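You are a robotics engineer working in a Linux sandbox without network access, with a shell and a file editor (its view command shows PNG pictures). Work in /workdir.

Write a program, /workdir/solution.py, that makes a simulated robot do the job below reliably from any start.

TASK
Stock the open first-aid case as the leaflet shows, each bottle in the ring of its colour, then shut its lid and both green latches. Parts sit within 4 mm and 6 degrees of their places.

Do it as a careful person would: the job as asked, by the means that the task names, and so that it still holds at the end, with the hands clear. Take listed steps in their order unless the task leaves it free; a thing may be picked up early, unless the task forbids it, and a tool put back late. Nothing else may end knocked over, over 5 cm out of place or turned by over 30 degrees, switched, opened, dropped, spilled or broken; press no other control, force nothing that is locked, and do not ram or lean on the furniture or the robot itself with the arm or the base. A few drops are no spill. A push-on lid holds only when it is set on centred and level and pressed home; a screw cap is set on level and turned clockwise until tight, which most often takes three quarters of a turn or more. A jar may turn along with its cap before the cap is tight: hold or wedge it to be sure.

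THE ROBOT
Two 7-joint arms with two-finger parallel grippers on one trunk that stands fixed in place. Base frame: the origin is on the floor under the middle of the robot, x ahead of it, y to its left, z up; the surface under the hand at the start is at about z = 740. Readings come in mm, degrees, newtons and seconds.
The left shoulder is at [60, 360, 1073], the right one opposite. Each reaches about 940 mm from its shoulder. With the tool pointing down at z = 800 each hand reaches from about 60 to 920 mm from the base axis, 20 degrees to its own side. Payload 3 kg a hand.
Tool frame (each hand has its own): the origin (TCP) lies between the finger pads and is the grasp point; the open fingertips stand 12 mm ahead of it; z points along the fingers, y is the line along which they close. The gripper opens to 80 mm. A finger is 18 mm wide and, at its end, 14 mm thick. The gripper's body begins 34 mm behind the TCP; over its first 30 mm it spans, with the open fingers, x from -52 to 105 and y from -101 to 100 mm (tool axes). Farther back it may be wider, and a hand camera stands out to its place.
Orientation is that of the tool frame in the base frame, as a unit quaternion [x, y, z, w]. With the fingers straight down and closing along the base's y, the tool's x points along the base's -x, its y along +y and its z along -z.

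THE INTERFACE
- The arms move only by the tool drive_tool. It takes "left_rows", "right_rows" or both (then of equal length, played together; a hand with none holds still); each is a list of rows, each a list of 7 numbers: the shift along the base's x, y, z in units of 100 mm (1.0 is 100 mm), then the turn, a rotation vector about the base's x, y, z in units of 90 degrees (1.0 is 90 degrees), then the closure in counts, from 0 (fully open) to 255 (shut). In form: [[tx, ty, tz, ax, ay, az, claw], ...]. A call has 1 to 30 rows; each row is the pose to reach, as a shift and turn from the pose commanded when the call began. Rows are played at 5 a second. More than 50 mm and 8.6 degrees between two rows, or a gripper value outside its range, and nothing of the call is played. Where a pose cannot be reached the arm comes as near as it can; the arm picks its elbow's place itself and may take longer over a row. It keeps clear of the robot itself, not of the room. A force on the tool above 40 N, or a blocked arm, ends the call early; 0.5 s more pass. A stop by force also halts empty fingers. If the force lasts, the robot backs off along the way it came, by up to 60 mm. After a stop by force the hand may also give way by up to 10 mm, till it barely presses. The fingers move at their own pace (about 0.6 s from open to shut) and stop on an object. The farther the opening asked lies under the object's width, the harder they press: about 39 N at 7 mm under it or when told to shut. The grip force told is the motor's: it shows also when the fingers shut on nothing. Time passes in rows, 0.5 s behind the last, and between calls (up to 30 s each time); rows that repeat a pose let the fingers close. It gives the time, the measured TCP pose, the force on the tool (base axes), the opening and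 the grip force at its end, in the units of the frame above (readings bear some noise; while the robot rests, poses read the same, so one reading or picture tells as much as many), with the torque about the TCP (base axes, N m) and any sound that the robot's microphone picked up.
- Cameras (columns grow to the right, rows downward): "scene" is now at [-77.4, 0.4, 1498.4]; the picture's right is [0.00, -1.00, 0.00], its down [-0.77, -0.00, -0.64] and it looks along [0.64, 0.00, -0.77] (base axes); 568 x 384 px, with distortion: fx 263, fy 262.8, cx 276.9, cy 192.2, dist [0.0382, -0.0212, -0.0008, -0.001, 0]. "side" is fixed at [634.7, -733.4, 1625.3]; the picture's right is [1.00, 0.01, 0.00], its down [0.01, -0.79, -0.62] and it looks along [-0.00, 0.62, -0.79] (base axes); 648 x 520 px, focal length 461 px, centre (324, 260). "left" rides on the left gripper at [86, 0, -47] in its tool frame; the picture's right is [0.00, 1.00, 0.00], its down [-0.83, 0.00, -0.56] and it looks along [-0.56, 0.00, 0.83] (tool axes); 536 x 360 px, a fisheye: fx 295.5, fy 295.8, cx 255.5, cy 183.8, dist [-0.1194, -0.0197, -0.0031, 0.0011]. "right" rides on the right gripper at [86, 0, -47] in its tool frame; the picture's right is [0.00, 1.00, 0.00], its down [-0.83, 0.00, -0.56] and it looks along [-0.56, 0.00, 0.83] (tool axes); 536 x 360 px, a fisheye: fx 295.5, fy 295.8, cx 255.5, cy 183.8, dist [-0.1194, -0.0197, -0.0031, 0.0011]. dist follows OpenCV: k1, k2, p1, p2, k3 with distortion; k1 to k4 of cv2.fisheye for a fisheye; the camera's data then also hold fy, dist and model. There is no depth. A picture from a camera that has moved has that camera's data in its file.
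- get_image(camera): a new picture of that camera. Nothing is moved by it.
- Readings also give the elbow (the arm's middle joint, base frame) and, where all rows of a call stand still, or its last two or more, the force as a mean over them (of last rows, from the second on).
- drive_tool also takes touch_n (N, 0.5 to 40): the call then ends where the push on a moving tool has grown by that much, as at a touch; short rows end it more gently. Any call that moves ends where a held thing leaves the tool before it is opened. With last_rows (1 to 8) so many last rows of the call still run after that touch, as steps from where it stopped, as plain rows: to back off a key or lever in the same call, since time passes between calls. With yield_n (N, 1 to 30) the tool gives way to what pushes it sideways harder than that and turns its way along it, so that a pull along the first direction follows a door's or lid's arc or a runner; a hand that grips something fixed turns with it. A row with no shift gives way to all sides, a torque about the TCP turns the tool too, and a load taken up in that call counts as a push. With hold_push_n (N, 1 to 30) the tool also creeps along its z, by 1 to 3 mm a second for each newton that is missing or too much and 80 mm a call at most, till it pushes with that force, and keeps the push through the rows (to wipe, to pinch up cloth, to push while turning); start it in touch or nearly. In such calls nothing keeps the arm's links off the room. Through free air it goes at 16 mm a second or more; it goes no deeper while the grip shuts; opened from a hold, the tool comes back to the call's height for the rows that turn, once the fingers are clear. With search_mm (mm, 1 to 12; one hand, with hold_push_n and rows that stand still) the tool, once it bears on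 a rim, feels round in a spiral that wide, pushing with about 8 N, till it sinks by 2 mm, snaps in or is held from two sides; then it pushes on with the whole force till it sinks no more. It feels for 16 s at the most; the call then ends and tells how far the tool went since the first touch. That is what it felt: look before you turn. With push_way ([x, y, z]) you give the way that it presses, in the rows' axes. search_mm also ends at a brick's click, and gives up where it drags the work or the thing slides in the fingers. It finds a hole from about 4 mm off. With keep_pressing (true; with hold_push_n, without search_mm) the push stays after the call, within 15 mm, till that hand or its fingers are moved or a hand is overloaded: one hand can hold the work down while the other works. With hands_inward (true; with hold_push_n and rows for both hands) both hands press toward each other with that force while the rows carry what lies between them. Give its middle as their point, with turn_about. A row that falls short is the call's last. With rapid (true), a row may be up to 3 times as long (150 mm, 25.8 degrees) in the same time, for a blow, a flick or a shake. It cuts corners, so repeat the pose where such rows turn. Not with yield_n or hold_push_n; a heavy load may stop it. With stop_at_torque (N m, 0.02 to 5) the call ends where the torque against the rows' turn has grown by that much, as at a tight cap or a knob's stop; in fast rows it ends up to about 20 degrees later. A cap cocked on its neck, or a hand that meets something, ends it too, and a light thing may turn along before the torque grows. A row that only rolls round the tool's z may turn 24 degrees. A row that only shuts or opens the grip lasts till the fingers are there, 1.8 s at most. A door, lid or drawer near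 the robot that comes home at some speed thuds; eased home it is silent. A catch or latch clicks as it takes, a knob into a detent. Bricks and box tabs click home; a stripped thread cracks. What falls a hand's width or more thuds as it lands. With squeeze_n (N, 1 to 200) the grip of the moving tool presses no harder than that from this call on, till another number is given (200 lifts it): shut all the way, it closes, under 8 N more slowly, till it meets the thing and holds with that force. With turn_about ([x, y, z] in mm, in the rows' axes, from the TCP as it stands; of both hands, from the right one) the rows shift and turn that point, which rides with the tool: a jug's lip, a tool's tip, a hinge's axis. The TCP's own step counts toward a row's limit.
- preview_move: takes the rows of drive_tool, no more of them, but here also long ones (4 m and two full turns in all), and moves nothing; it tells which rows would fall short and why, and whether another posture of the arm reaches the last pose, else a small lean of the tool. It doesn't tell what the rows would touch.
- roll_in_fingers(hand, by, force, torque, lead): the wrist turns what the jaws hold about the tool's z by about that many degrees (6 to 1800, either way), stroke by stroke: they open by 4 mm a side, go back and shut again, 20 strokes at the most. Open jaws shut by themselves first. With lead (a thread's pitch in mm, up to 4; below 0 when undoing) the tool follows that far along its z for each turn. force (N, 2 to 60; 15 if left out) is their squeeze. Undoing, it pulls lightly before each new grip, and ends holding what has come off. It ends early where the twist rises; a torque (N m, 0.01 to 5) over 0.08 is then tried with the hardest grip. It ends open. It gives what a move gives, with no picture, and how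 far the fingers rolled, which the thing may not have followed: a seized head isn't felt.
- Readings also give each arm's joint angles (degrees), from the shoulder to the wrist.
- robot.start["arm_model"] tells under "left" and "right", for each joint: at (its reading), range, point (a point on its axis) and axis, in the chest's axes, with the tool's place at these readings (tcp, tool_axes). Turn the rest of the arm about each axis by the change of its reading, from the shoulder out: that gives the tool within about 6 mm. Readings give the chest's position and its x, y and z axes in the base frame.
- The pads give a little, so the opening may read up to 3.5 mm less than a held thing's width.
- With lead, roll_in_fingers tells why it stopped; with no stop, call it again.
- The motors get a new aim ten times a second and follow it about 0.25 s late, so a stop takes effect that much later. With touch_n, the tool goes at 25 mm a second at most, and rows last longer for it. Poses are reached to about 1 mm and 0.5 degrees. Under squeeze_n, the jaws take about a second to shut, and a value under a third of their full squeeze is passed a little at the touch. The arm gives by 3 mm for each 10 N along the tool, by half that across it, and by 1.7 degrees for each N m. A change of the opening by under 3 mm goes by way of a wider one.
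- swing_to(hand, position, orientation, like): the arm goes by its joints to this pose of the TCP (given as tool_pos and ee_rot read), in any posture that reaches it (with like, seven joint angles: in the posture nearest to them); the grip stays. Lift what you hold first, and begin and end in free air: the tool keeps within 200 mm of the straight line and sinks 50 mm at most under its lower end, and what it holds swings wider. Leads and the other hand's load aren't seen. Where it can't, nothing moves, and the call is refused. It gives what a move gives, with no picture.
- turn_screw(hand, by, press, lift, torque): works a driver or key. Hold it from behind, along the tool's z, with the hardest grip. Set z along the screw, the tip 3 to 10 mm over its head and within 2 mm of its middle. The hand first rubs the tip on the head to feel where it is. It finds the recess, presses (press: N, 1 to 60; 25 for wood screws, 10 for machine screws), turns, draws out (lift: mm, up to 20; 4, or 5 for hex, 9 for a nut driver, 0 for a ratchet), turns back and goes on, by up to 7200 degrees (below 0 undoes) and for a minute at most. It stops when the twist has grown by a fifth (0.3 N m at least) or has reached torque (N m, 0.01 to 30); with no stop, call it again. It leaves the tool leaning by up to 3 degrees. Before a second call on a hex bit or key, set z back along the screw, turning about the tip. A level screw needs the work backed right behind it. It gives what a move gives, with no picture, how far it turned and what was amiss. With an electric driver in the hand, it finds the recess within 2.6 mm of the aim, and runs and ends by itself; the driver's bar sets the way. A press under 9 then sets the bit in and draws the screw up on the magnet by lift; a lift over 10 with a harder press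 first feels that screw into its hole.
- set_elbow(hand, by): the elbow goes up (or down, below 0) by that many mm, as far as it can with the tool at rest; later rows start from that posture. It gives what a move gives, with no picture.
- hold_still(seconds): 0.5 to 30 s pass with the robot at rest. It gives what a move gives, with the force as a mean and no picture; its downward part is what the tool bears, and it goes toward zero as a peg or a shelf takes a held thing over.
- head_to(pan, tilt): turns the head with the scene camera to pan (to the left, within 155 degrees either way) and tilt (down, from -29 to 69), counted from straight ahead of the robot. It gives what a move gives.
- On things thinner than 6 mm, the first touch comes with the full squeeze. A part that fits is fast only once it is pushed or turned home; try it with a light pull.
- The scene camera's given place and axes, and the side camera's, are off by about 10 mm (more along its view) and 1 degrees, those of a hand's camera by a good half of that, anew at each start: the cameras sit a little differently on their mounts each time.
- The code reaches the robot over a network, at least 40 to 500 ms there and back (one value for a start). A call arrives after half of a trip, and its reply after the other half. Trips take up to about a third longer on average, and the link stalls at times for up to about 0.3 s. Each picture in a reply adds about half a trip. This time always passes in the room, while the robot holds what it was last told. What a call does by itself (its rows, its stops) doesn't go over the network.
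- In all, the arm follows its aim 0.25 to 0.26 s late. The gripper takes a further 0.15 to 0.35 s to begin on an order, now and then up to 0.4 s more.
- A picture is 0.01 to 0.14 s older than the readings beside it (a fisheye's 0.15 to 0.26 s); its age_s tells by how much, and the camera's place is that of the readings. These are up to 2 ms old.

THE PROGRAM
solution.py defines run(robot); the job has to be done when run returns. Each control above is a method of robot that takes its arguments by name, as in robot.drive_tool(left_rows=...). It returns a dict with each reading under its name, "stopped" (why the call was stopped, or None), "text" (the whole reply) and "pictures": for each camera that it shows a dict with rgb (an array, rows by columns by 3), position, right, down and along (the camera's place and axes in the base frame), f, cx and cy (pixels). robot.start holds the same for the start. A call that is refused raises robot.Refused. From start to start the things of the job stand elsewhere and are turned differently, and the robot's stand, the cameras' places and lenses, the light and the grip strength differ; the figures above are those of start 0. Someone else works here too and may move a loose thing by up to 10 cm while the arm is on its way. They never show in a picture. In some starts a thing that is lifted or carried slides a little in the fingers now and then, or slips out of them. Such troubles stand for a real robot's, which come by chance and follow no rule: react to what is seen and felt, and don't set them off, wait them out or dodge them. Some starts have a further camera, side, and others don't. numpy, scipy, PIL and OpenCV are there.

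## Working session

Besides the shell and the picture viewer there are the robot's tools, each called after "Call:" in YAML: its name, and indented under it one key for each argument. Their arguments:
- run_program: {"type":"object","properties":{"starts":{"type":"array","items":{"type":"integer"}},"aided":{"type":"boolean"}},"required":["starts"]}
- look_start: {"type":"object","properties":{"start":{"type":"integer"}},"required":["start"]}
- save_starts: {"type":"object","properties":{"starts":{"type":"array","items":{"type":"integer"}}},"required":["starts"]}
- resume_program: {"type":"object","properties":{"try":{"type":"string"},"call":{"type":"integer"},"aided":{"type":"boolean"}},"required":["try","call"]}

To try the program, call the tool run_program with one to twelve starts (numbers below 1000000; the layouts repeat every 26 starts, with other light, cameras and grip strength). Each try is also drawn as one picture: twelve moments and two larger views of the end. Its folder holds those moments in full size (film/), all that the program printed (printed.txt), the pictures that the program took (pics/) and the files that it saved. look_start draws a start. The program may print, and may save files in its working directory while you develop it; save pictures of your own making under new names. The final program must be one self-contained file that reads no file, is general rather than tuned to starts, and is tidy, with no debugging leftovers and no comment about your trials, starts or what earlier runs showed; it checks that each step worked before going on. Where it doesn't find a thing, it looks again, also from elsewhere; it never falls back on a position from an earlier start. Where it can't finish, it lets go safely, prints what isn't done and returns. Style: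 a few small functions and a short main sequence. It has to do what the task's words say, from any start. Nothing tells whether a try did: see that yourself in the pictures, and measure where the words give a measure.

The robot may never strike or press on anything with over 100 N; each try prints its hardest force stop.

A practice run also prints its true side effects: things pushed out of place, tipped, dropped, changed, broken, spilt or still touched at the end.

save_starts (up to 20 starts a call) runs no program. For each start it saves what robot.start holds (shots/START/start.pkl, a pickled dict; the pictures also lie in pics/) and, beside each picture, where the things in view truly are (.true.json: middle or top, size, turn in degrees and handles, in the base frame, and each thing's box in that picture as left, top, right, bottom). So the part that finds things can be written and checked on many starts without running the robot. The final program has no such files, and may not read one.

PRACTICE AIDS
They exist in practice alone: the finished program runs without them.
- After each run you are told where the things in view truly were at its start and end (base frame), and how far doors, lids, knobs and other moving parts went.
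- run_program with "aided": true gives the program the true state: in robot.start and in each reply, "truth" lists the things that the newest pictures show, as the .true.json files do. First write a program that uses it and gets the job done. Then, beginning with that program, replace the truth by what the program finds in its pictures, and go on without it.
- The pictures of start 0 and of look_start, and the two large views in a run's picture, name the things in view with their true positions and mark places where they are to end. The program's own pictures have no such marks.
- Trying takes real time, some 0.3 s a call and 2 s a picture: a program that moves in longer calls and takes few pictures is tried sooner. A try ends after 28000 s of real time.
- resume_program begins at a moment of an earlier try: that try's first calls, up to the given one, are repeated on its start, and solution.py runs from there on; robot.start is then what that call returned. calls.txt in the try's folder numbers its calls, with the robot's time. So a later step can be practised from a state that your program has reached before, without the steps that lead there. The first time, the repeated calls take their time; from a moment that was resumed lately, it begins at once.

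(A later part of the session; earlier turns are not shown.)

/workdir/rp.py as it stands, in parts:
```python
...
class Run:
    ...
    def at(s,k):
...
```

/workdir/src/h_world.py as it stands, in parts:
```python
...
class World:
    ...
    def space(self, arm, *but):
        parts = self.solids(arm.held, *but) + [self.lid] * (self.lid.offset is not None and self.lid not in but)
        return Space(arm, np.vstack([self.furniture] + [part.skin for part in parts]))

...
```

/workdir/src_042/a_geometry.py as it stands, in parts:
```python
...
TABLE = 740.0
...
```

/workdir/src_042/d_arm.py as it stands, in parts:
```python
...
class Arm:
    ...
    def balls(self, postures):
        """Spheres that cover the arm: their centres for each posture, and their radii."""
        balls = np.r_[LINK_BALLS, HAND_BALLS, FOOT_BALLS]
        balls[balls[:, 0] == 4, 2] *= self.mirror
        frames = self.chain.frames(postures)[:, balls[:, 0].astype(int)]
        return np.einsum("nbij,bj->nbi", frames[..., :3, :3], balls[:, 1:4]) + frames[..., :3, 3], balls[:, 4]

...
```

View /workdir/runs/043_start155/film.png

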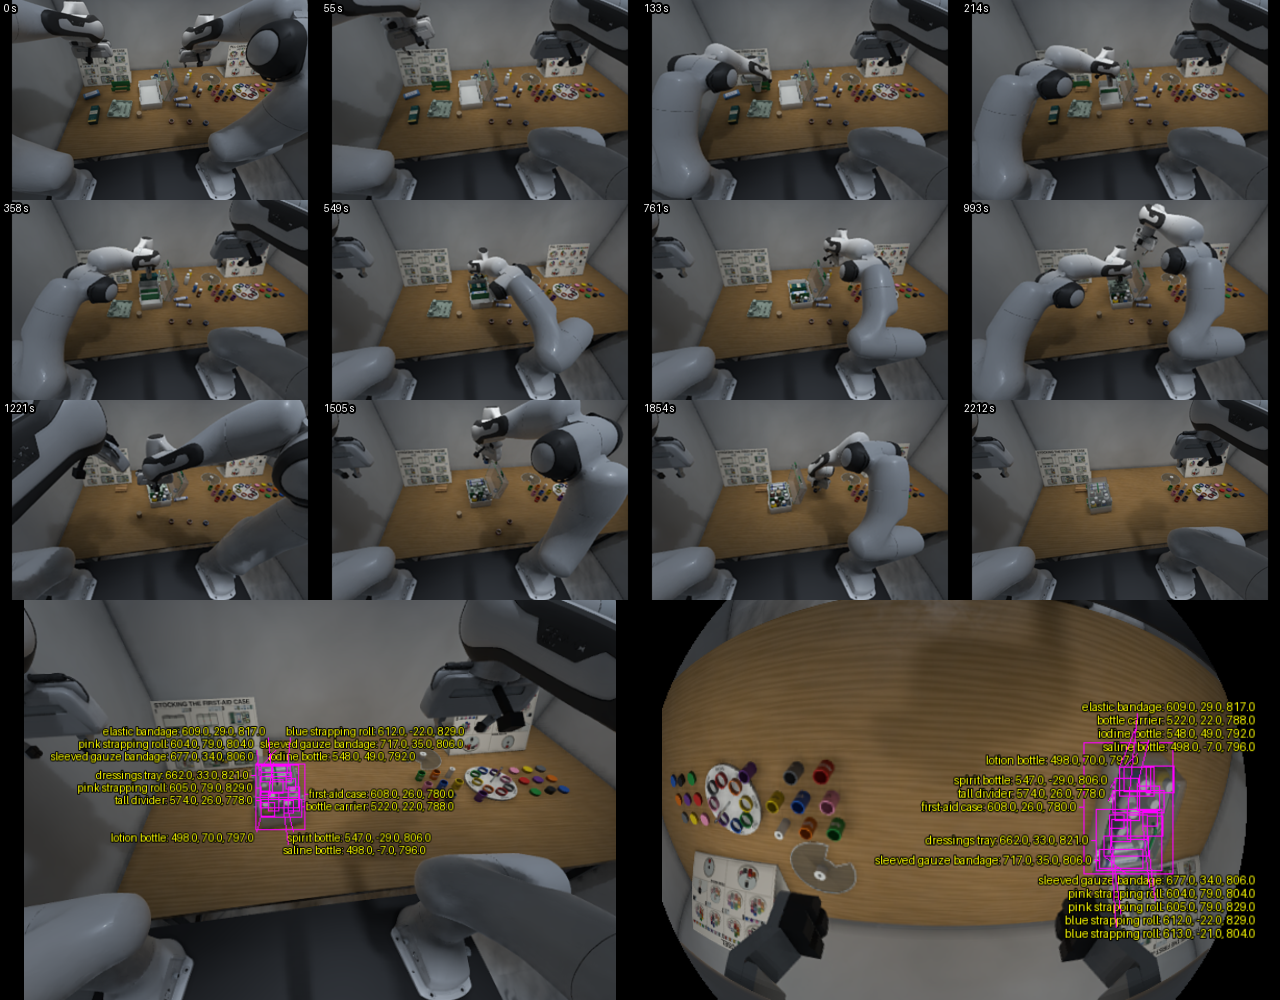

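```bash
cd /workdir && ls runs/043_start155/film; python - <<'E'
import cv2,glob,numpy as np
fs=sorted(glob.glob('runs/043_start155/film/*'));ims=[]
for f in fs[:12]:
    im=cv2.imread(f);h,w=im.shape[:2];c=im[int(h*.25):int(h*.68),int(w*.5):int(w*.95)];c=cv2.resize(c,(480,320),interpolation=cv2.INTER_CUBIC);c=cv2.convertScaleAbs(c,alpha=1.6);cv2.putText(c,f.split('/')[-1],(2,14),0,.5,(0,255,255),1);ims.append(c)
cv2.imwrite('v1.png',np.vstack([np.hstack(ims[i:i+4]) for i in (0,4,8)]))
E
cut -c1-150 runs/043_start155/log.txt | grep -v "spot\|load\|watch" | head -70; sed -n 1500,1744p solution.py | grep -n "def map_furniture" -A32; grep -n "^WORKTOP\|WORKTOP =" solution.py
```

```text
00_0s.png
01_55s.png
02_133s.png
03_214s.png
04_358s.png
05_549s.png
06_761s.png
07_993s.png
08_1221s.png
09_1505s.png
10_1854s.png
11_2212s.png
87s #0 stock case [] 105.00
87s #1 plan low divider left direct 10.10 [0.0 0.0 40.0]
137s #4 grip low divider 2.70 [0.3 -0.4 0.7 0.2 -0.2 0.2] 63
170s #9 side low divider [-0.5 -0.3 0.0 0.0 0.0 0.0]
191s stopped: stopped in row 4 (left hand): the force on the tool changed by as much as was asked; the commanded pose now lies on the row's line, as f
194s #13 side low divider [-0.8 -1.1 -0.0 0.0 0.0 -0.0]
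194s #15 down low divider 72 -1 [0.0 0.0 0.0 0.0 0.0 0.0] 1.33 2.64
206s #17 insp low divider 0.76 0.91 [0.4 -0.8 0.0 0.0 -0.0 -0.0] [0.9 0.0] 0.96
206s #18 plan tall divider left direct 5.61 [0.0 0.0 66.0]
234s #21 grip tall divider 2.30 [0.2 0.4 -0.1 0.0 0.0 -0.1] 79
250s #24 side tall divider [0.8 -0.5 0.0 0.0 -0.0 -0.4]
260s #28 side tall divider [0.6 -0.9 0.0 0.0 -0.0 -0.4]
271s stopped: stopped in row 8 (left hand): the force on the tool changed by as much as was asked; the commanded pose now lies on the row's line, as f
276s #30 met tall divider [34.3 1.0 75.3] [-0.1 -0.2 2.9] [2.1 0.3 0.2] [0.2 -3.1 2.9]
292s #32 down tall divider 72 -1 [-0.1 0.7 0.0 0.0 0.0 0.1] 0.48 0.83
302s #34 insp tall divider 0.59 0.74 [0.3 -0.4 0.0 0.0 -0.0 -0.2] [0.5 0.2] 0.91
302s #35 plan syrup carton left direct 19.81 [0.0 0.0 41.1]
346s #38 grip syrup carton 51.10 [0.1 -0.4 -0.2 -0.0 0.1 -0.2] 463
375s #45 down syrup carton 2 45.11 [0.0 0.0 0.0 0.0 0.0 0.0] -0.42 0.92
385s #47 insp syrup carton 0.61 0.76 [-0.0 0.4 -0.0 -0.0 0.0 0.1] [0.4 0.1] 0.83
385s #48 plan wipes pack left direct 20.11 [0.0 0.0 29.9]
417s #51 grip wipes pack 51.20 [-0.1 -0.3 -0.5 -0.2 0.0 -0.0] 387
446s #58 down wipes pack 2 53.61 [0.0 0.0 0.0 0.0 0.0 0.0] 0.35 0.89
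455s #60 insp wipes pack 0.78 0.93 [-0.2 -3.0 0.0 0.0 0.0 0.2] [3.0 0.2] 0.88
481s stopped: stopped in row 6 (right hand): the force on the tool changed by as much as was asked; the commanded pose now lies on the row's line, as 
483s #62 drag wipes pack [-0.1 -3.0 0.0 0.0 0.0 -0.2] None
487s #65 way case [] [0.0 -80.0 0.0 0.0 0.0 0.0]
516s #68 slid case 3.40 None
522s #70 plan bottle carrier right direct 9.73 [0.0 0.0 74.0]
548s #73 grip bottle carrier 13.40 [-0.2 -0.8 -0.7 -0.0 0.0 0.2] 1355
591s stopped: stopped in row 4 (right hand): the force on the tool changed by as much as was asked; the commanded pose now lies on the row's line, as 
592s #80 down bottle carrier 72 -1 [0.0 0.0 0.0 0.0 0.0 0.0] 1.53 2.14
602s #82 insp bottle carrier 0.56 0.71 [-0.4 0.1 -0.0 -0.0 -0.0 -0.2] [0.4 0.2] 0.62
602s #83 plan iodine bottle right direct 5.47 [0.0 0.0 80.0]
628s #86 grip iodine bottle 24.50 [0.2 0.6 0.5 0.1 0.1 0.1] 139
662s stopped: stopped in row 7 (right hand): the force on the tool changed by as much as was asked; the commanded pose now lies on the row's line, as 
664s #96 down iodine bottle 18 -1 [0.0 0.0 0.0 0.0 0.0 0.0] 1.00 1.34
674s #99 insp iodine bottle 0.50 0.65 [-2.7 0.3 -0.0 0.0 0.0 -0.0] [2.7 0.0] 0.46
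674s #100 plan saline bottle right direct 5.72 [0.0 0.0 88.0]
700s #103 grip saline bottle 25.10 [0.2 -0.2 0.0 -0.0 -0.0 0.1] 215
737s stopped: stopped in row 7 (right hand): the force on the tool changed by as much as was asked; the commanded pose now lies on the row's line, as 
739s #113 down saline bottle 18 -1 [0.0 0.0 0.0 0.0 0.0 0.0] 1.01 1.15
749s #116 insp saline bottle 0.58 0.73 [-0.3 0.3 -0.0 0.0 0.0 -0.0] [0.5 0.0] 0.82
749s #117 plan lotion bottle right direct 5.28 [0.0 0.0 90.0]
774s #120 grip lotion bottle 25.30 [0.2 0.4 0.3 -0.0 -0.0 -0.0] 120
810s stopped: stopped in row 7 (right hand): the force on the tool changed by as much as was asked; the commanded pose now lies on the row's line, as 
812s #129 down lotion bottle 18 -1 [0.0 0.0 0.0 0.0 0.0 0.0] 1.14 1.49
821s #132 insp lotion bottle 0.55 0.70 [0.4 -0.7 0.0 -0.0 0.0 0.0] [0.8 0.0] 0.92
821s #133 plan spirit bottle right direct 6.69 [0.0 0.0 108.0]
847s #136 grip spirit bottle 25.50 [-0.1 0.3 0.1 -0.1 -0.1 0.0] 146
882s stopped: stopped in row 14 (right hand): the force on the tool changed by as much as was asked; the commanded pose now lies on the row's line, as
887s #143 met spirit bottle [-20.8 50.8 17.9] [0.2 -0.9 0.2] [-0.9 0.1 0.4] [0.7 -1.0 0.2]
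895s stopped: stopped in row 7 (right hand): the force on the tool changed by as much as was asked; the commanded pose now lies on the row's line, as 
896s #147 down spirit bottle 18 -1 [-0.4 0.6 0.0 0.0 0.0 0.2] 0.97 1.14
906s #150 insp spirit bottle 0.50 0.65 [0.5 -0.5 0.0 0.0 0.0 0.0] [0.7 0.0] 0.89
936s #152 review low divider 0.42 [1.0 0.2]
936s #153 review tall divider 0.64 [0.8 0.0]
936s #154 review syrup carton 0.61 [0.7 0.4]
936s #155 review wipes pack 0.76 [0.7 0.2]
936s #156 review bottle carrier 0.52 [0.8 0.5]
936s #157 review iodine bottle 0.57 [1.3 0.0]
936s #158 review saline bottle 0.64 [0.5 0.0]
936s #159 review lotion bottle 0.62 [0.5 0.0]
936s #160 review spirit bottle 0.48 [0.5 0.0]
936s #161 plan tray left direct 5.88 [14.0 0.0 52.0]
965s #164 grip tray 13.50 [-0.5 0.9 0.5 0.1 -0.2 -0.0] 1929
989s #167 side tray [-0.8 -0.0 -0.0 0.0 -0.0 -0.0]
1005s stopped: stopped in row 16 (left hand): the force on the tool changed by as much as was asked; the commanded pose now lies on the row's line, as
1010s #169 met tray [-54.4 0.5 71.1] [0.3 -0.1 -0.1] [0.2 -0.1 0.2] [0.3 -0.3 -0.1]
1019s stopped: stopped in row 12 (left hand): the force on the tool changed by as much as was asked; the commanded pose now lies on the row's line, as
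229:def map_furniture(world, colours):
230-    """Takes the table's far and left ends for walls, and all else on it that is neither wood nor known for heaps."""
231-    spots, (far, left) = table_grid(WORKTOP), world.worktop[1] + WALL_GAP
232-    heights = spread(TABLE, TABLE + 800, 16)
233-    walls = [*product([far], spread(WORKTOP[0, 1], left, 16), heights[:30]),
234-             *[(x, left - 12 * (z > TABLE + 420), z) for x, z in product(spread(-250, far, 16), heights)]]
235-    known = cKDTree(np.vstack([part.skin for part in world.solids() + [world.lid]])[:, :2])
236-    unknown = known.query(spots[..., :2], distance_upper_bound=16)[0] > 15
237-    strange = 1 - blobs(1 - blobs((colours.layer("wood", 0) < 0.1) & unknown & (spots[..., 0] > 320), 24), 50)
238-    tops = np.clip((distance_transform_edt(strange, (CELL, CELL * 5)) - CELL) * 1.75, 46, 280)
239-    heaps = (spots + tops[..., None] * UP)[::2, ::2][strange[::2, ::2] > 0]
240-    heaps = heaps[(heaps[:, :2] < world.worktop[1] - 8).all(1)]
241-    world.furniture = np.vstack([walls, heaps, heaps - UP * 15, heaps - UP * 30])
242-
243-
244-def take_stock(world, views):
245-    """Finds everything on the table."""
918:WORKTOP = np.array([(200, -720), (1080, 760)])
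```

View /workdir/v1.png

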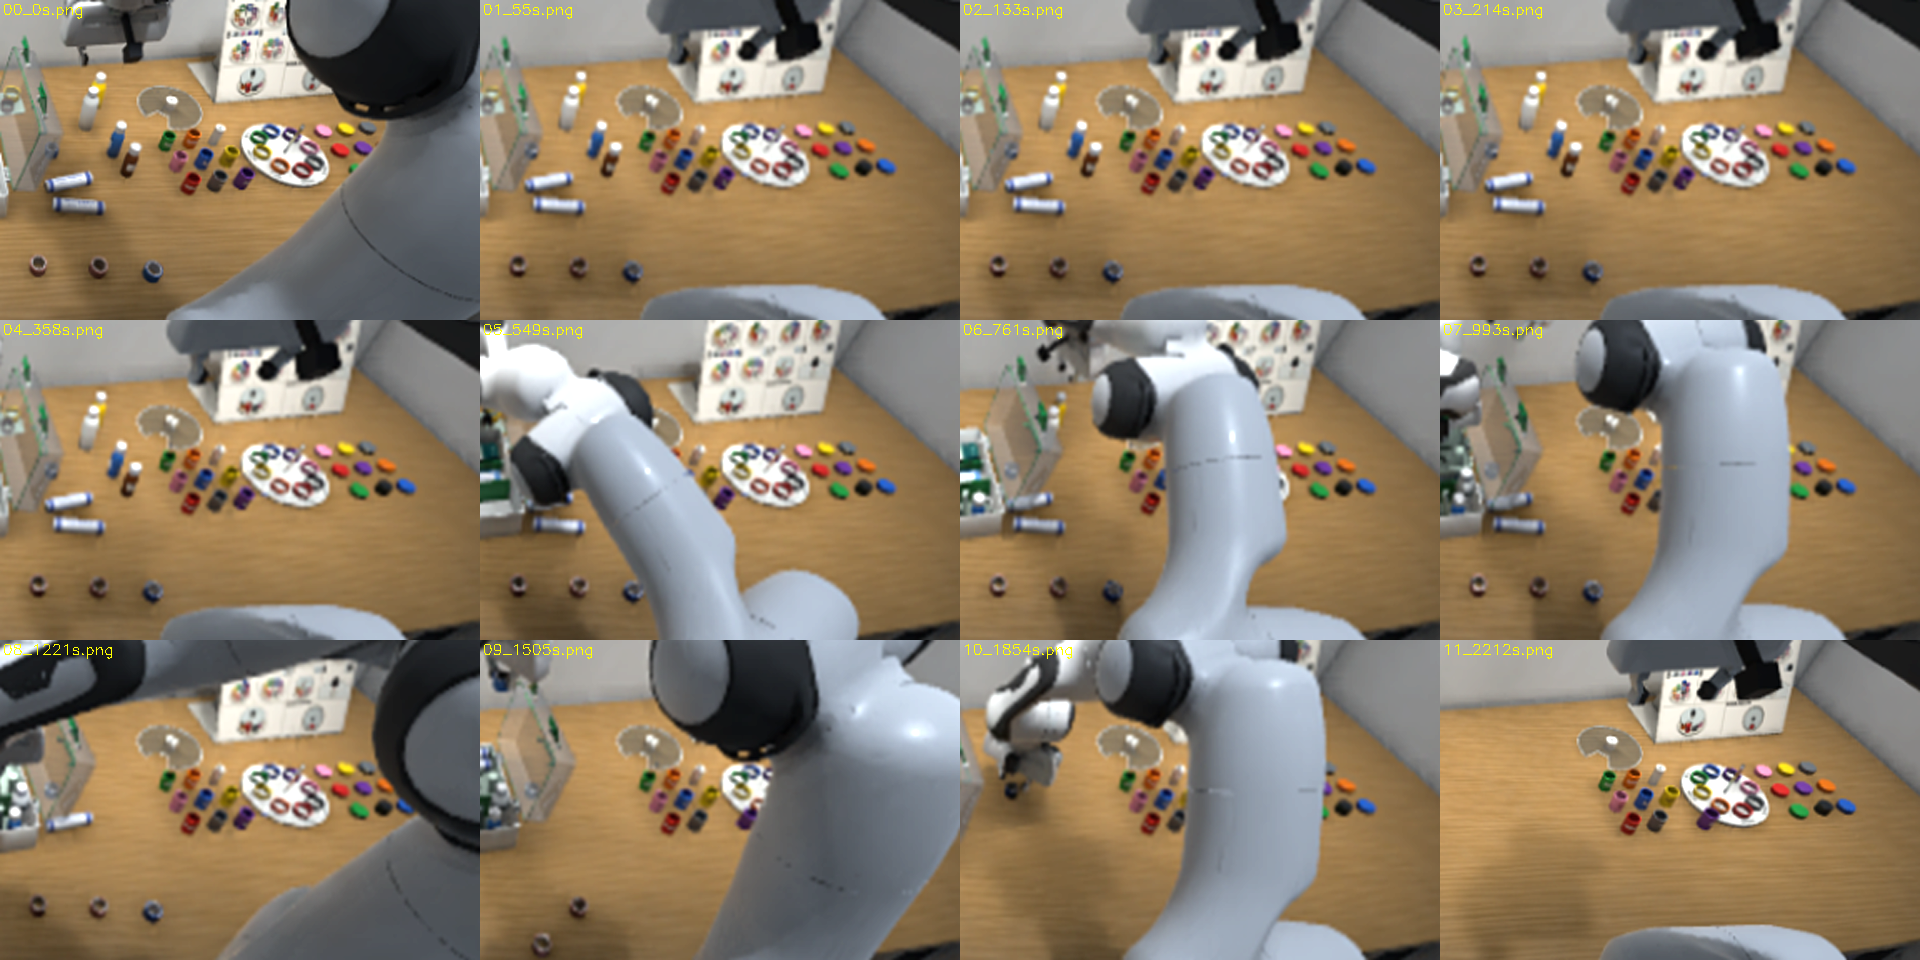

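```bash
cd /workdir && sed -n '/^# -* the arms. geometry/,/^# -* measuring in pictures/p' solution.py; sed -n '/^# -* planning moves/,/^def release_height/p' solution.py | head -170
```

```text
# ---------------------------------------------------------------- the arms' geometry

LINKS = [(0, 0, 0), (0, 0, -90), (0, 316, 90), (82.5, 0, 90), (-82.5, 384, -90), (0, 0, 90), (88, 0, 90)]
LINK_POSES = [turn(x=twist) @ shift(length, 0, offset) for length, offset, twist in LINKS]
FLANGE_TO_TOOL = shift(z=207) @ turn(z=180)


def joint_pose(index, radians):
    """The poses of a link in the frame of the one before, for an array of joint angles."""
    spin = np.tile(np.eye(4), (len(radians), 1, 1))
    spin[:, 0, 0] = spin[:, 1, 1] = np.cos(radians)
    spin[:, 1, 0], spin[:, 0, 1] = np.sin(radians), -np.sin(radians)
    return LINK_POSES[index] @ spin


def from_fork(postures):
    """How far the shoulder is from the posture at which the arm may go on either way."""
    return np.hypot(postures[..., 1], (abs(postures[..., 2]) - 90) / 2)


class Chain:
    """Forward and inverse kinematics of one arm. A posture is seven angles as the robot reads them."""

    def __init__(self, start, side):
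        model = start["arm_model"][side]
        mirror = 1 if side == "right" else -1
        self.signs = np.array([mirror, 1, mirror, -1, mirror, -1, mirror])
        self.zeros = np.array([0, 0, 0, 0, 0, 180, 0])
        self.shoulder = np.add(start["chest position"], model["point"][0]).round()
        self.low, self.high = np.array(model["range"]).T

    def frames(self, postures):
        """The poses of the seven links and the tool, for each posture."""
        radians = np.radians(np.atleast_2d(postures) * self.signs + self.zeros)
        poses = [shift(*self.shoulder)]
        for index in range(7):
            poses.append(poses[-1] @ joint_pose(index, radians[:, index]))
        return np.stack(poses[1:] + [poses[-1] @ FLANGE_TO_TOOL], axis=1)

    def tool(self, posture):
        return self.frames(posture)[0, -1]

    def slack(self, postures):
        """How far the joint nearest to its end is from it."""
        return np.minimum(postures - self.low, self.high - postures).min(axis=-1)

    def postures(self, pose):
        """Postures that reach a tool pose, sampled along the last joint."""
        roll = np.radians(np.tile(np.arange(self.low[6], self.high[6], 4.0), 2) * self.signs[6])
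        wrist = pose @ inv(FLANGE_TO_TOOL) @ inv(joint_pose(6, roll))
        back = (inv(wrist) @ np.r_[self.shoulder, 1])[:, :3]
        upper, fore = np.hypot(316, 82.5), np.hypot(384, 82.5)
        with np.errstate(invalid="ignore"):
            bend = np.arccos(((back ** 2).sum(1) - upper ** 2 - fore ** 2) / (2 * upper * fore))
            elbow = -bend - np.arctan2(82.5, 316) - np.arctan2(82.5, 384)
            across = 82.5 - 82.5 * np.cos(elbow) - 316 * np.sin(elbow)
            along = 82.5 * np.sin(elbow) - 316 * np.cos(elbow) - 384
            twist = np.arcsin(back[:, 2] / across)
        twist[len(twist) // 2:] = np.pi - twist[len(twist) // 2:]
        nod = np.arctan2(along, across * np.cos(twist)) - np.arctan2(back[:, 1], back[:, 0])
        lower = joint_pose(3, elbow) @ joint_pose(4, twist) @ joint_pose(5, nod)
        top = wrist[:, :3, :3] @ lower[:, :3, :3].transpose(0, 2, 1)
        first = np.c_[np.arctan2(top[:, 1, 2], top[:, 0, 2]), np.arccos(np.clip(top[:, 2, 2], -1, 1)),
                      np.arctan2(top[:, 2, 1], -top[:, 2, 0]), elbow, twist, nod, roll]
        second = first * [1, -1, 1, 1, 1, 1, 1] + [np.pi, 0, np.pi, 0, 0, 0, 0]
        found = (np.degrees(np.r_[first, second]) - self.zeros) * self.signs
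        found = (found[np.isfinite(found).all(1)] - self.low) % 360 + self.low
        return found[self.slack(found) > 3]

    def follow(self, posture, goal):
        """The postures that the arm passes when the tool is driven straight to a pose, or None."""
        start = self.tool(posture)
        whole = step_to(start, goal)
        count = int(max(norm(whole[:3]) / 12, norm(whole[3:]) / 4)) + 1
        path = [np.array(posture, float)]
        for share in np.arange(1, count + 1) / count:
            posture, aim = path[-1], nudged(start, whole * share)
            for _ in range(8):
                frames = self.frames(posture)[0]
                miss = step_to(frames[-1], aim)
                if norm(miss) < 0.3:
                    break
                axes = frames[:7, :3, 2] * self.signs[:, None]
                levers = np.cross(axes, frames[-1, :3, 3] - frames[:7, :3, 3]) / 1000
                change = np.linalg.pinv(np.c_[levers, axes].T) @ np.r_[np.degrees(miss[:3] / 1000), miss[3:]]
                posture = posture + change / max(1, abs(change).max() / 8)
            if norm(miss) > 0.5 or self.slack(posture) < 1.5 or from_fork(posture) < min(13, from_fork(path[0]) - 2):
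                return None
            path.append(posture)


# ---------------------------------------------------------------- moving an arm

CAMERA = shift(85.8, 0, -47.25) @ turn(y=-34.21) @ turn(z=90)
LINK_BALLS = np.array([                       # link, centre, radius; for the right arm
    (2, 0, 0, -200, 62), (2, 0, 0, -90, 62), (3, 0, 0, 55, 64), (3, 0, 0, -55, 64), (3, -82, 90, 0, 62),
    (4, 0, 0, -235, 58), (4, 0, 25, -180, 56), (4, 0, 70, -135, 46), (4, 0, 88, -88, 42),
    (4, 0, 85, -42, 48), (4, 0, 72, 0, 56), (5, 0, 0, -17, 53), (5, 0, 0, 17, 53), (5, 45, 0, 0, 52),
    (5, 88, 38, 0, 52), (6, 0, 0, 15, 48), (6, 0, 0, 70, 54)], float)
HAND_BALLS = [(7, 0, 62, -70, 62), (7, 0, -62, -70, 62), (7, 0, 0, -40, 68), (7, 90, 0, -62, 36)]
FOOT_BALLS = [(0, 0, 0, height, 75) for height in (0, -100, -200)]
HAND_BOXES = np.array([                       # x, y and z ranges in the tool frame
    (-20, 20, -102, 102, -62, -34), (-26, 26, -104, 104, -118, -62), (-34, 34, -90, 90, -148, -108),
    (-52, -20, -17, 17, -82, -43), (20, 80, -6, 6, -100, -66)], float)
CAMERA_BOX = np.array((74, 112, -14, 14, -84, -47), float)
FINGER_BOXES = np.array([(-9, 9, 0, 14, -6, 12), (-9.5, 9.5, 4, 17.5, -11, -6), (-10, 10, 4, 22, -17, -11),
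                         (-11, 11, 4, 26.5, -34, -17)])
MAST = np.array(list(product((-200, -170, -140), (-40, -20, 0, 20, 40), range(740, 1500, 20))))
AMPLE = 25.0
FELL_SHORT = "the arm fell short"


def box_distance(boxes, points):
    """The least distance between any of the boxes and any of the points; negative inside."""
    low, high, points = boxes.T[0::2, :, None], boxes.T[1::2, :, None], np.ascontiguousarray(points.T)
    points = points.compress(((points > low.min(1) - 28) & (points < high.max(1) + 28)).all(0), axis=1)[:, None]
    beyond = np.maximum(low - points, points - high)
    return (norm(np.maximum(beyond, 0), axis=0) + np.minimum(beyond.max(0), 0)).min(initial=np.inf)


def finger_boxes(opening):
    one = FINGER_BOXES + np.array([0, 0, 1, 1, 0, 0]) * opening / 2
    return np.r_[one, one[:, [0, 1, 3, 2, 4, 5]] * [1, 1, -1, -1, 1, 1]]


def lowest(boxes, pose):
    """The height of the lowest corner of some boxes at a pose."""
    return np.minimum(boxes[:, 0::2] * pose[2, :3], boxes[:, 1::2] * pose[2, :3]).sum(1).min() + pose[2, 3]


@cache
def hand_shape(opening):
    boxes = np.r_[HAND_BOXES, finger_boxes(opening), [CAMERA_BOX]].reshape(-1, 3, 2)
    return Shape(*[block("plain", x.mean(), y.mean(), z, np.ptp(x) / 2, np.ptp(y) / 2) for x, y, z in boxes], spacing=10)


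class Space:
    """The obstacles around one arm, as points. Room is the clearance, less a margin for the coarser parts.
    Only so many ways are tried in one space."""

    def __init__(self, arm, points):
        self.arm, self.points = arm, np.asfortranarray(np.r_[points, MAST])
        self.tree = cKDTree(self.points, balanced_tree=False)
        self.fingers = finger_boxes(arm.width)
        self.load = moved(arm.held.offset, arm.held.shape.skin[::3]) if arm.held else ()
        self.body = np.r_[HAND_BOXES, [CAMERA_BOX + np.repeat(arm.mount[:3, 3] - CAMERA[:3, 3], 2)]]
        self.others, self.other_radii = arm.other.balls(arm.other.parked)
        self.patience = repeat(True, 2500)

    def beside(self, posture):
        """The same with the other arm in a posture, rather than parked."""
        space = copy(self)
        space.others = self.arm.other.balls(posture)[0]
        return space

    def with_hand(self, opening, load=()):
        space = copy(self)
        space.fingers, space.load = finger_boxes(opening), load
        return space

    def near(self, point, radius):
        return self.points[self.tree.query_ball_point(point, radius)]

    def clears(self, points, by=2):
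        """Whether the hand keeps off some points in its own frame."""
        return box_distance(self.fingers, points) > by and box_distance(self.body, points) > by

    def load_room(self, pose):
        if not len(self.load):
            return AMPLE
        points = moved(pose, self.load)
        return min(self.tree.query(points, distance_upper_bound=AMPLE + 5)[0].min(), points[:, 2].min() - TABLE) - 4

    def hand_room(self, pose):
        near = moved(inv(pose), self.points[(abs(self.points - moved(pose, (10, 0, -60))) < 160).all(1)])
        room = min(AMPLE, self.load_room(pose))
        for boxes, margin in ((self.fingers, 0), (self.body, 2)):
            room = min(room, box_distance(boxes, near) - margin, (lowest(boxes, pose) - TABLE - margin) * 2)
        return room

    def link_room(self, postures):
        centres, radii = self.arm.balls(postures)
        links = len(LINK_BALLS)
        gaps = self.tree.query(centres[:, :links], distance_upper_bound=100)[0]
        gaps = (np.minimum(gaps, centres[:, :links, 2] - TABLE) - radii[:links]).min(1)
        apart = norm(centres[:, :, None] - self.others[0], axis=3) - radii[:, None] - self.other_radii
        return np.minimum(np.minimum(gaps - 6, apart.min((1, 2)) / 2 - 5), AMPLE)

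    def room(self, postures, enough=0.0):
        """The least room along a path; the search ends early once it is under enough."""
        room = self.link_room(postures).min()
        for pose in self.arm.chain.frames(postures)[:, -1]:
            if room < enough:
                break
            room = min(room, self.hand_room(pose))
        return room


class Arm:
    """One arm with its gripper and camera."""

    def __init__(self, robot, side):
        self.robot, self.side, self.other = robot, side, None
        self.chain = Chain(robot.start, side)
        self.mirror, self.shunned, self.chance = self.chain.signs[0], [], np.random.default_rng(0)
        self.parked = min(self.chain.postures(shift(330, -380 * self.mirror, 1230) @ downward()), key=self.awkwardness)
        self.mount, self.white, self.failures = CAMERA, None, []
        self.claw, self.held, self.clicks = 0.0, None, 0
        self.read(robot.start)
        self.aim = self.pose

    def read(self, reply):
        self.posture = np.array(reply[self.side + "_joint angles"], float)
        self.pose = shift(*reply[self.side + "_tool_pos"])
        self.pose[:3, :3] = Rotation.from_quat(reply[self.side + "_ee_rot"]).as_matrix()
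        self.width = reply[self.side + "_gripper_width"]

    def note(self, reply):
        """Takes over a reply's readings and tells why the call was stopped, if it was."""
        self.read(reply)
        self.other.read(reply)
        self.clicks += "click" in str(reply.get("heard"))
        return reply["stopped"]

    def balls(self, postures):
        """Spheres that cover the arm: their centres for each posture, and their radii."""
        balls = np.r_[LINK_BALLS, HAND_BALLS, FOOT_BALLS]
        balls[balls[:, 0] == 4, 2] *= self.mirror
        frames = self.chain.frames(postures)[:, balls[:, 0].astype(int)]
        return np.einsum("nbij,bj->nbi", frames[..., :3, :3], balls[:, 1:4]) + frames[..., :3, 3], balls[:, 4]

    def awkwardness(self, postures):
        """Grows with a low elbow, a folded wrist, a stretched or folded arm, joints near their ends, and where the robot has balked."""
        postures = np.atleast_2d(postures)
        first, _, third, elbow, twist, nod, _ = postures.T
        return ((abs(first) + abs(third)) / 60 + abs(twist) / 45 + np.maximum(20 - self.chain.slack(postures), 0) / 4
                + np.maximum(50 - elbow, 0) / 6 + np.maximum(elbow - 145, 0) / 2
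                + np.maximum(nod - 125, 0) / 5 + np.maximum(abs(twist) - 100, 0) / 6
                + np.maximum(20 - from_fork(postures), 0) / 2 + sum(15 * (abs(postures - shunned).max(1) < 20) for shunned in self.shunned))

    @contextmanager
    def trying(self, pose):
        """Notes a tool pose as a failure if there is trouble meanwhile."""
        try:
            yield
        except Trouble:
            self.failures.append(pose)
            raise

    def distrust(self, pose):
        """Grows with each failure at a tool pose like this one."""
        return 8 * sum(norm(step_to(failure, pose) / np.repeat([12, 40], 3)) < 1 for failure in self.failures)

    def drive(self, *goals, pace=30.0, rest=0, **options):
        """Moves the tool in straight lines through poses, by pace mm a row. Tells why it stopped early."""
        poses, last = [], self.aim
        for goal in goals:
            step = step_to(last, goal)
            count = int(max(norm(step[:3]) / pace, norm(step[3:]) / min(7, pace * 0.6))) + 1
            poses += [nudged(last, step * share) for share in np.arange(1, count + 1) / count]
            last = goal
        poses += [last] * rest
        for first in range(0, len(poses), 30):
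            batch = poses[first:first + 30]
            rows = [(step_to(self.aim, pose) / np.repeat([100, 90], 3)).tolist() + [self.claw] for pose in batch]
            stopped = self.note(self.robot.drive_tool(**{self.side + "_rows": rows}, **options))
            if stopped or norm(step_to(self.pose, batch[-1])) > 8:
                self.aim = nearest_on([self.aim] + batch, self.pose) if "row's line" in str(stopped) else self.pose
                return stopped or FELL_SHORT
            self.aim = batch[-1]
        return None

    def move(self, *goals, **options):
        """Like drive, for a way that should be free."""
        stopped = self.drive(*goals, **options)
        if stopped:
            raise (Balked if stopped is FELL_SHORT else Trouble)(f"a move was stopped: {stopped}")

    def jaws(self, opening, squeeze=200):
        self.claw = float(np.clip(255 * (1 - opening / 80), 0, 255))
        self.drive(rest=4, squeeze_n=squeeze)

    def swing(self, posture, insist):
        """Goes to a posture by the joints. Where the robot refuses that, insisting takes the tool the same way by rows."""
        pose = self.chain.tool(posture)
        try:
            stopped = self.note(self.robot.swing_to(
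                hand=self.side, position=pose[:3, 3].tolist(), like=posture.tolist(),
                orientation=Rotation.from_matrix(pose[:3, :3]).as_quat().tolist()))
        except self.robot.Refused as refusal:
            log("refused", Part(self.side, None), [], self.posture, posture, str(refusal))
            if not insist:
                raise Balked(str(refusal)) from refusal
            self.move(*self.chain.frames(np.linspace(self.posture, posture, 12)[1:])[:, -1], pace=15)
            return
        self.aim = self.pose if stopped else pose
        if stopped:
            raise Trouble(f"a swing was stopped: {stopped}")

    def weigh(self):
        """The force and the torque on the resting tool."""
        replies = [self.robot.hold_still(seconds=0.5) for _ in range(3)]
        self.note(replies[-1])
        return np.mean([(reply[self.side + "_mean force"], reply[self.side + "_ft_torque"]) for reply in replies], axis=0)

    def look(self):
        self.note(self.robot.hold_still(seconds=0.5))
        view = View(self.robot.get_image(camera=self.side)["pictures"][self.side], self)
        self.pose = view.tool
        return view

    def looking(self, target, yaw, dip, distance):
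        """The tool pose from which the camera looks at a point, toward yaw and down by dip."""
        pose = downward(yaw, 55.8 - dip)
        pose[:3, 3] = target - moved(pose @ self.mount, (0, 0, distance))
        return pose


# ---------------------------------------------------------------- measuring in pictures
# ---------------------------------------------------------------- planning moves

def tightness(room):
    return 12 / (np.maximum(room, 0) + 1)


def best_postures(space, pose):
    """The cost and posture of the easiest few clear ways to hold the tool at a pose; none close before the other arm."""
    postures = space.arm.chain.postures(pose)
    costs = space.arm.awkwardness(postures) + abs(postures - space.arm.posture).max(1) / 200
    easiest = np.argsort(costs)[:40]
    if not len(easiest) or pose[1, 3] * space.arm.mirror > pose[0, 3] - 100:
        return []
    rooms = space.link_room(postures[easiest])
    costs = costs[easiest] + tightness(rooms / 2)
    return [(costs[index], postures[easiest[index]]) for index in np.argsort(costs) if rooms[index] > 0][:5:2]


def lifts(space, posture):
    """Clear paths up from a posture, to several heights, with their lengths."""
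    chain = space.arm.chain
    pose = chain.tool(posture)
    inward = unit((chain.shoulder - pose[:3, 3]) * [1, 1, 0])
    enough = min(space.room(posture[None], -99) - 1, 2)
    found = [(0, posture[None])]
    for height in (50, 110, 180, 260, 350):
        for back in (0, 50, 120) * bool(pose[2, 3] + height < TABLE + 560):
            path = chain.follow(posture, shift(*(UP * height + inward * back)) @ pose)
            if path is not None and space.room(path[::-2], enough) >= enough:
                found.append((height + back, path))
                break
    return found


def crossings(ups, downs, chance):
    """Ways to try from any of some paths up to any of some paths down, each with the room it should have:
    straight across at first, then by a detour."""
    ways = [(up, down) for (_, up), (_, down) in sorted(product(ups, downs), key=lambda way: way[0][0] + way[1][0])]
    for enough, (up, down) in product((AMPLE, 12, 5), ways):
        yield enough, up, [up[-1], down[-1]], down
    for enough in np.linspace(15, 1, 200):
        up, down = ways[chance.integers(len(ways))]
        detour = up[-1] + (down[-1] - up[-1]) * chance.uniform(0, 1, 7) + chance.normal(0, 10, 7)
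        yield enough, up, [up[-1], detour, down[-1]], down


def through(stops, weights):
    """Postures on the way through some others, after the first; the larger the weights of the joints, the more."""
    return np.vstack([np.linspace(start, end, int(norm((end - start) * weights)) + 2)[1:] for start, end in zip(stops, stops[1:])])


def clear_ways(space, posture):
    """Clear ways to a posture, lowest first: a path up, postures to swing through, and a path down."""
    arm = space.arm
    for enough, up, stops, down in crossings(lifts(space, arm.posture), lifts(space, posture), arm.chance):
        path = np.vstack([stops[0], through(stops, np.array([6, 5, 5, 5, 3, 3, 1.5]) / 10)])
        if arm.chain.slack(stops[1]) > 1 and space.room(path, enough) >= enough:
            yield up, through(stops, np.array([2, 2, 2, 2, 2, 2, 1]) / 170), down


def edge_out(space):
    """Moves the arm to the roomiest and easiest of many postures nearby that it gets to without losing room."""
    arm = space.arm
    postures = arm.posture + arm.chance.normal(0, 8, (400, 7))
    least = min(space.room(arm.posture[None], -99) - 0.5, 8)
    costs = arm.awkwardness(postures) - np.array([space.room(posture[None], least) for posture in postures])
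    for posture in postures[np.argsort(costs)[:80]]:
        if arm.chain.slack(posture) > 2 and space.room(np.linspace(arm.posture, posture, 16), least) >= least:
            return arm.swing(posture, insist=False)
    return None


def travel(space, posture):
    """Takes the arm to a posture by the lowest clear way, or by others where the robot balks at it."""
    arm, space = space.arm, space.beside(space.arm.other.posture)
    for skipped in (0, 1, 3, 8, 0):
        ways = list(islice(clear_ways(space, posture), skipped + 1))
        if not ways:
            break
        up, stops, down = ways[-1]
        with suppress(Balked):
            arm.move(*[arm.chain.tool(top) for top in up[1:][-1:]])
            for stop in stops:
                arm.swing(stop, insist=skipped == 8)
            return arm.move(*[arm.chain.tool(end) for end in down[:-1][:1]])
    arm.shunned.append(posture)
    edge_out(space)
    raise Trouble("there is no clear way for the arm")


def go_to(space, poses):
    """Takes the tool to the first of some poses that it can get to."""
    space = space.beside(space.arm.other.posture)
    for pose in poses:
        if pose is space.arm.pose:
            return None
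        for _, posture in best_postures(space, pose)[:1]:
            if space.room(posture[None], 15) >= 15:
                return travel(space, posture)
    raise Trouble("the arm cannot get there")


class Approach:
    """A way into a tool pose: the shifts from the pose to pass and the postures on the way, outermost first."""

    def __init__(self, cost, shifts=(), postures=(), twin=None):
        self.cost, self.shifts, self.postures, self.twin = cost, shifts, postures, twin

    def __bool__(self):
        return len(self.shifts) > 0


def way_out(space, loaded, pose, posture, shifts):
    """The room and the postures on a way out of a pose. The load counts after the first leg."""
    room, postures = AMPLE, [posture]
    for step in [shifts[0] * 0.8 + shifts[-1] * 0.2] + [shifts[-1] + UP * height for height in range(0, 280, 45)]:
        room = min(room, loaded.hand_room(shift(*step) @ pose)) if room > 0 else room
    for index, step in enumerate(shifts):
        path = space.arm.chain.follow(postures[-1], shift(*step) @ pose) if room > 0 else None
        if path is None:
            return -1, None
        room = min(room, (loaded if index else space).room(path[1:]))
        postures += list(path[1:])
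    return room, np.array(postures)


def best_approach(space, loaded, options, exits, bound):
    """The cheapest approach to any of some options, each a cost, a tool pose and the twin it is for."""
    best = Approach(bound)
    starts = [(cost + effort + space.arm.distrust(pose), pose, twin, posture) for cost, pose, twin in options
              for effort, posture in best_postures(space, pose)]
    for cost, pose, twin, posture in sorted(starts, key=lambda start: start[0])[:18]:
        for detour, shifts in exits(pose):
            if cost + detour + 1.5 < best.cost and next(space.patience, None):
                room, postures = way_out(space, loaded, pose, posture, shifts)
                if room > 0 and cost + detour + tightness(room) < best.cost:
                    best = Approach(cost + detour + tightness(room), shifts[::-1], postures[::-1], twin)
    return best


def within_reach(arm, pose, roll=8):
    """Whether the arm reaches a pose that points down, with the jaws no more than roll degrees off the level."""
    return pose[2, 2] < -0.4 and abs(pose[2, 1]) < np.sin(np.radians(roll)) and len(arm.chain.postures(pose)) > 0


RELEASE, OVERSHOOT, HOPELESS = 3.6, 19, 70.0
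MAKESHIFTS = [(0, False, 0), (5, True, 0), (9, True, 3)]


def pick_opening(width, snug=False):
    return min(width + (6 if snug else 16 if width < 40 or 50 < width < 54 else 10), 80)


def load_points(item, grip):
    """Points on an item in the frame of the tool that grips it."""
    return moved(inv(grip.pose), item.shape.skin[::3])


def plan_pick(space, item, grip, takes, bound):
    """The approach to a grip on an item, taken in any of some ways. It is first lifted out of what it stands in."""
    def exits(pose):
        aside = [turn(z=yaw)[:3, 0] * far + UP * 22 for far in (70, 130) for yaw in range(0, 360, 45)]
        ways = [(0, UP * 47), (1, pose[:3, 2] * -70), *[(3, step) for step in aside if item.base is None]]
        return [(cost, [first, first + step]) for cost, step in ways]

    def is_hidden(pose):
        sight_line = np.linspace((pose @ space.arm.mount)[:3, 3] + first, pose[:3, 3], 30)
        return space.tree.query(sight_line, distance_upper_bound=6)[0].min() < 5

    first = UP * (28 if item.base is None else max(TABLE + 100 - item.skin[:, 2].min(), 28))
```

```bash
cd /workdir && cat > t6.py <<'E'
from rp import *
r=Run('043_start155')
print(r.w.worktop, r.w.furniture[:,1].min())
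for k,x in enumerate(r.rec):
    if 170<=k<=262:
        a=r.arms['right'];q=x['arms'][1][0];c,rad=a.balls(q);c=c[0,:17];rad=rad[:17];i=np.argmin(c[:,2]-rad)
        if c[i,2]-rad[i]-TABLE<130: 
            w,it,V=r.at(k);sp=w.space(a);g=sp.tree.query(c)[0]-rad;j=g.argmin()
            print(x['line'][:50],'| lowest ball',i,c[i].round(),round(c[i,2]-rad[i]-TABLE),'| elbow',c[2:4].mean(0).round(),'| nearest',j,round(g[j]),sp.points[sp.tree.query(c[j])[1]].round())
E
python t6.py
```

```text
[[ 200. -720.]
 [1036.  532.]] -720.0
1075s #181 spot gauze bandage 0.51 [0.8 0.1 0.0 0. | lowest ball 16 [ 480. -406.  916.] 122 | elbow [ 234. -241. 1323.] | nearest 10 -15 [ 531. -295. 1017.]
1075s #182 watch pink roll 0.29 | lowest ball 16 [ 480. -406.  916.] 122 | elbow [ 234. -241. 1323.] | nearest 10 -15 [ 531. -295. 1017.]
1077s #183 TROUBLE case the fingers did not get to | lowest ball 16 [ 480. -406.  916.] 122 | elbow [ 235. -241. 1322.] | nearest 10 -14 [ 531. -295. 1017.]
1153s #188 spot gauze bandage 0.51 [-1.1 -0.1 0.0  | lowest ball 16 [ 484. -386.  916.] 122 | elbow [ 209. -553. 1291.] | nearest 16 15 [ 502. -321.  932.]
1160s #189 grip gauze bandage 27.10 [-0.5 0.4 0.1  | lowest ball 16 [ 484. -386.  888.] 94 | elbow [ 231. -552. 1275.] | nearest 16 23 [ 502. -315.  909.]
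1302s #210 spot gauze bandage 0.42 [0.1 -0.0 0.0 - | lowest ball 16 [ 580. -404.  905.] 111 | elbow [ 224. -616. 1192.] | nearest 10 30 [ 522. -331.  964.]
1310s #211 grip gauze bandage 27.50 [-0.0 0.3 0.3  | lowest ball 16 [ 579. -404.  878.] 84 | elbow [ 234. -615. 1178.] | nearest 10 24 [ 519. -330.  960.]
1401s #228 spot pink roll 0.01 [-0.0 -0.2 0.0 -0.0 | lowest ball 16 [ 358. -215.  922.] 128 | elbow [ 235. -271. 1334.] | nearest 12 44 [ 515. -278.  974.]
1401s #229 TROUBLE case the pink roll is not where | lowest ball 16 [ 358. -215.  922.] 128 | elbow [ 235. -271. 1334.] | nearest 12 44 [ 515. -278.  974.]
1484s #236 grip blue roll 34.80 [-0.0 0.6 1.0 -0.0 | lowest ball 16 [ 323. -435.  898.] 104 | elbow [ 250. -403. 1335.] | nearest 16 112 [ 341. -337.  764.]
1574s #258 grip pink roll 35.30 [-0.3 -0.0 0.8 -0. | lowest ball 16 [ 277. -222.  898.] 104 | elbow [ 210. -252. 1342.] | nearest 16 113 [ 336. -305.  764.]
```

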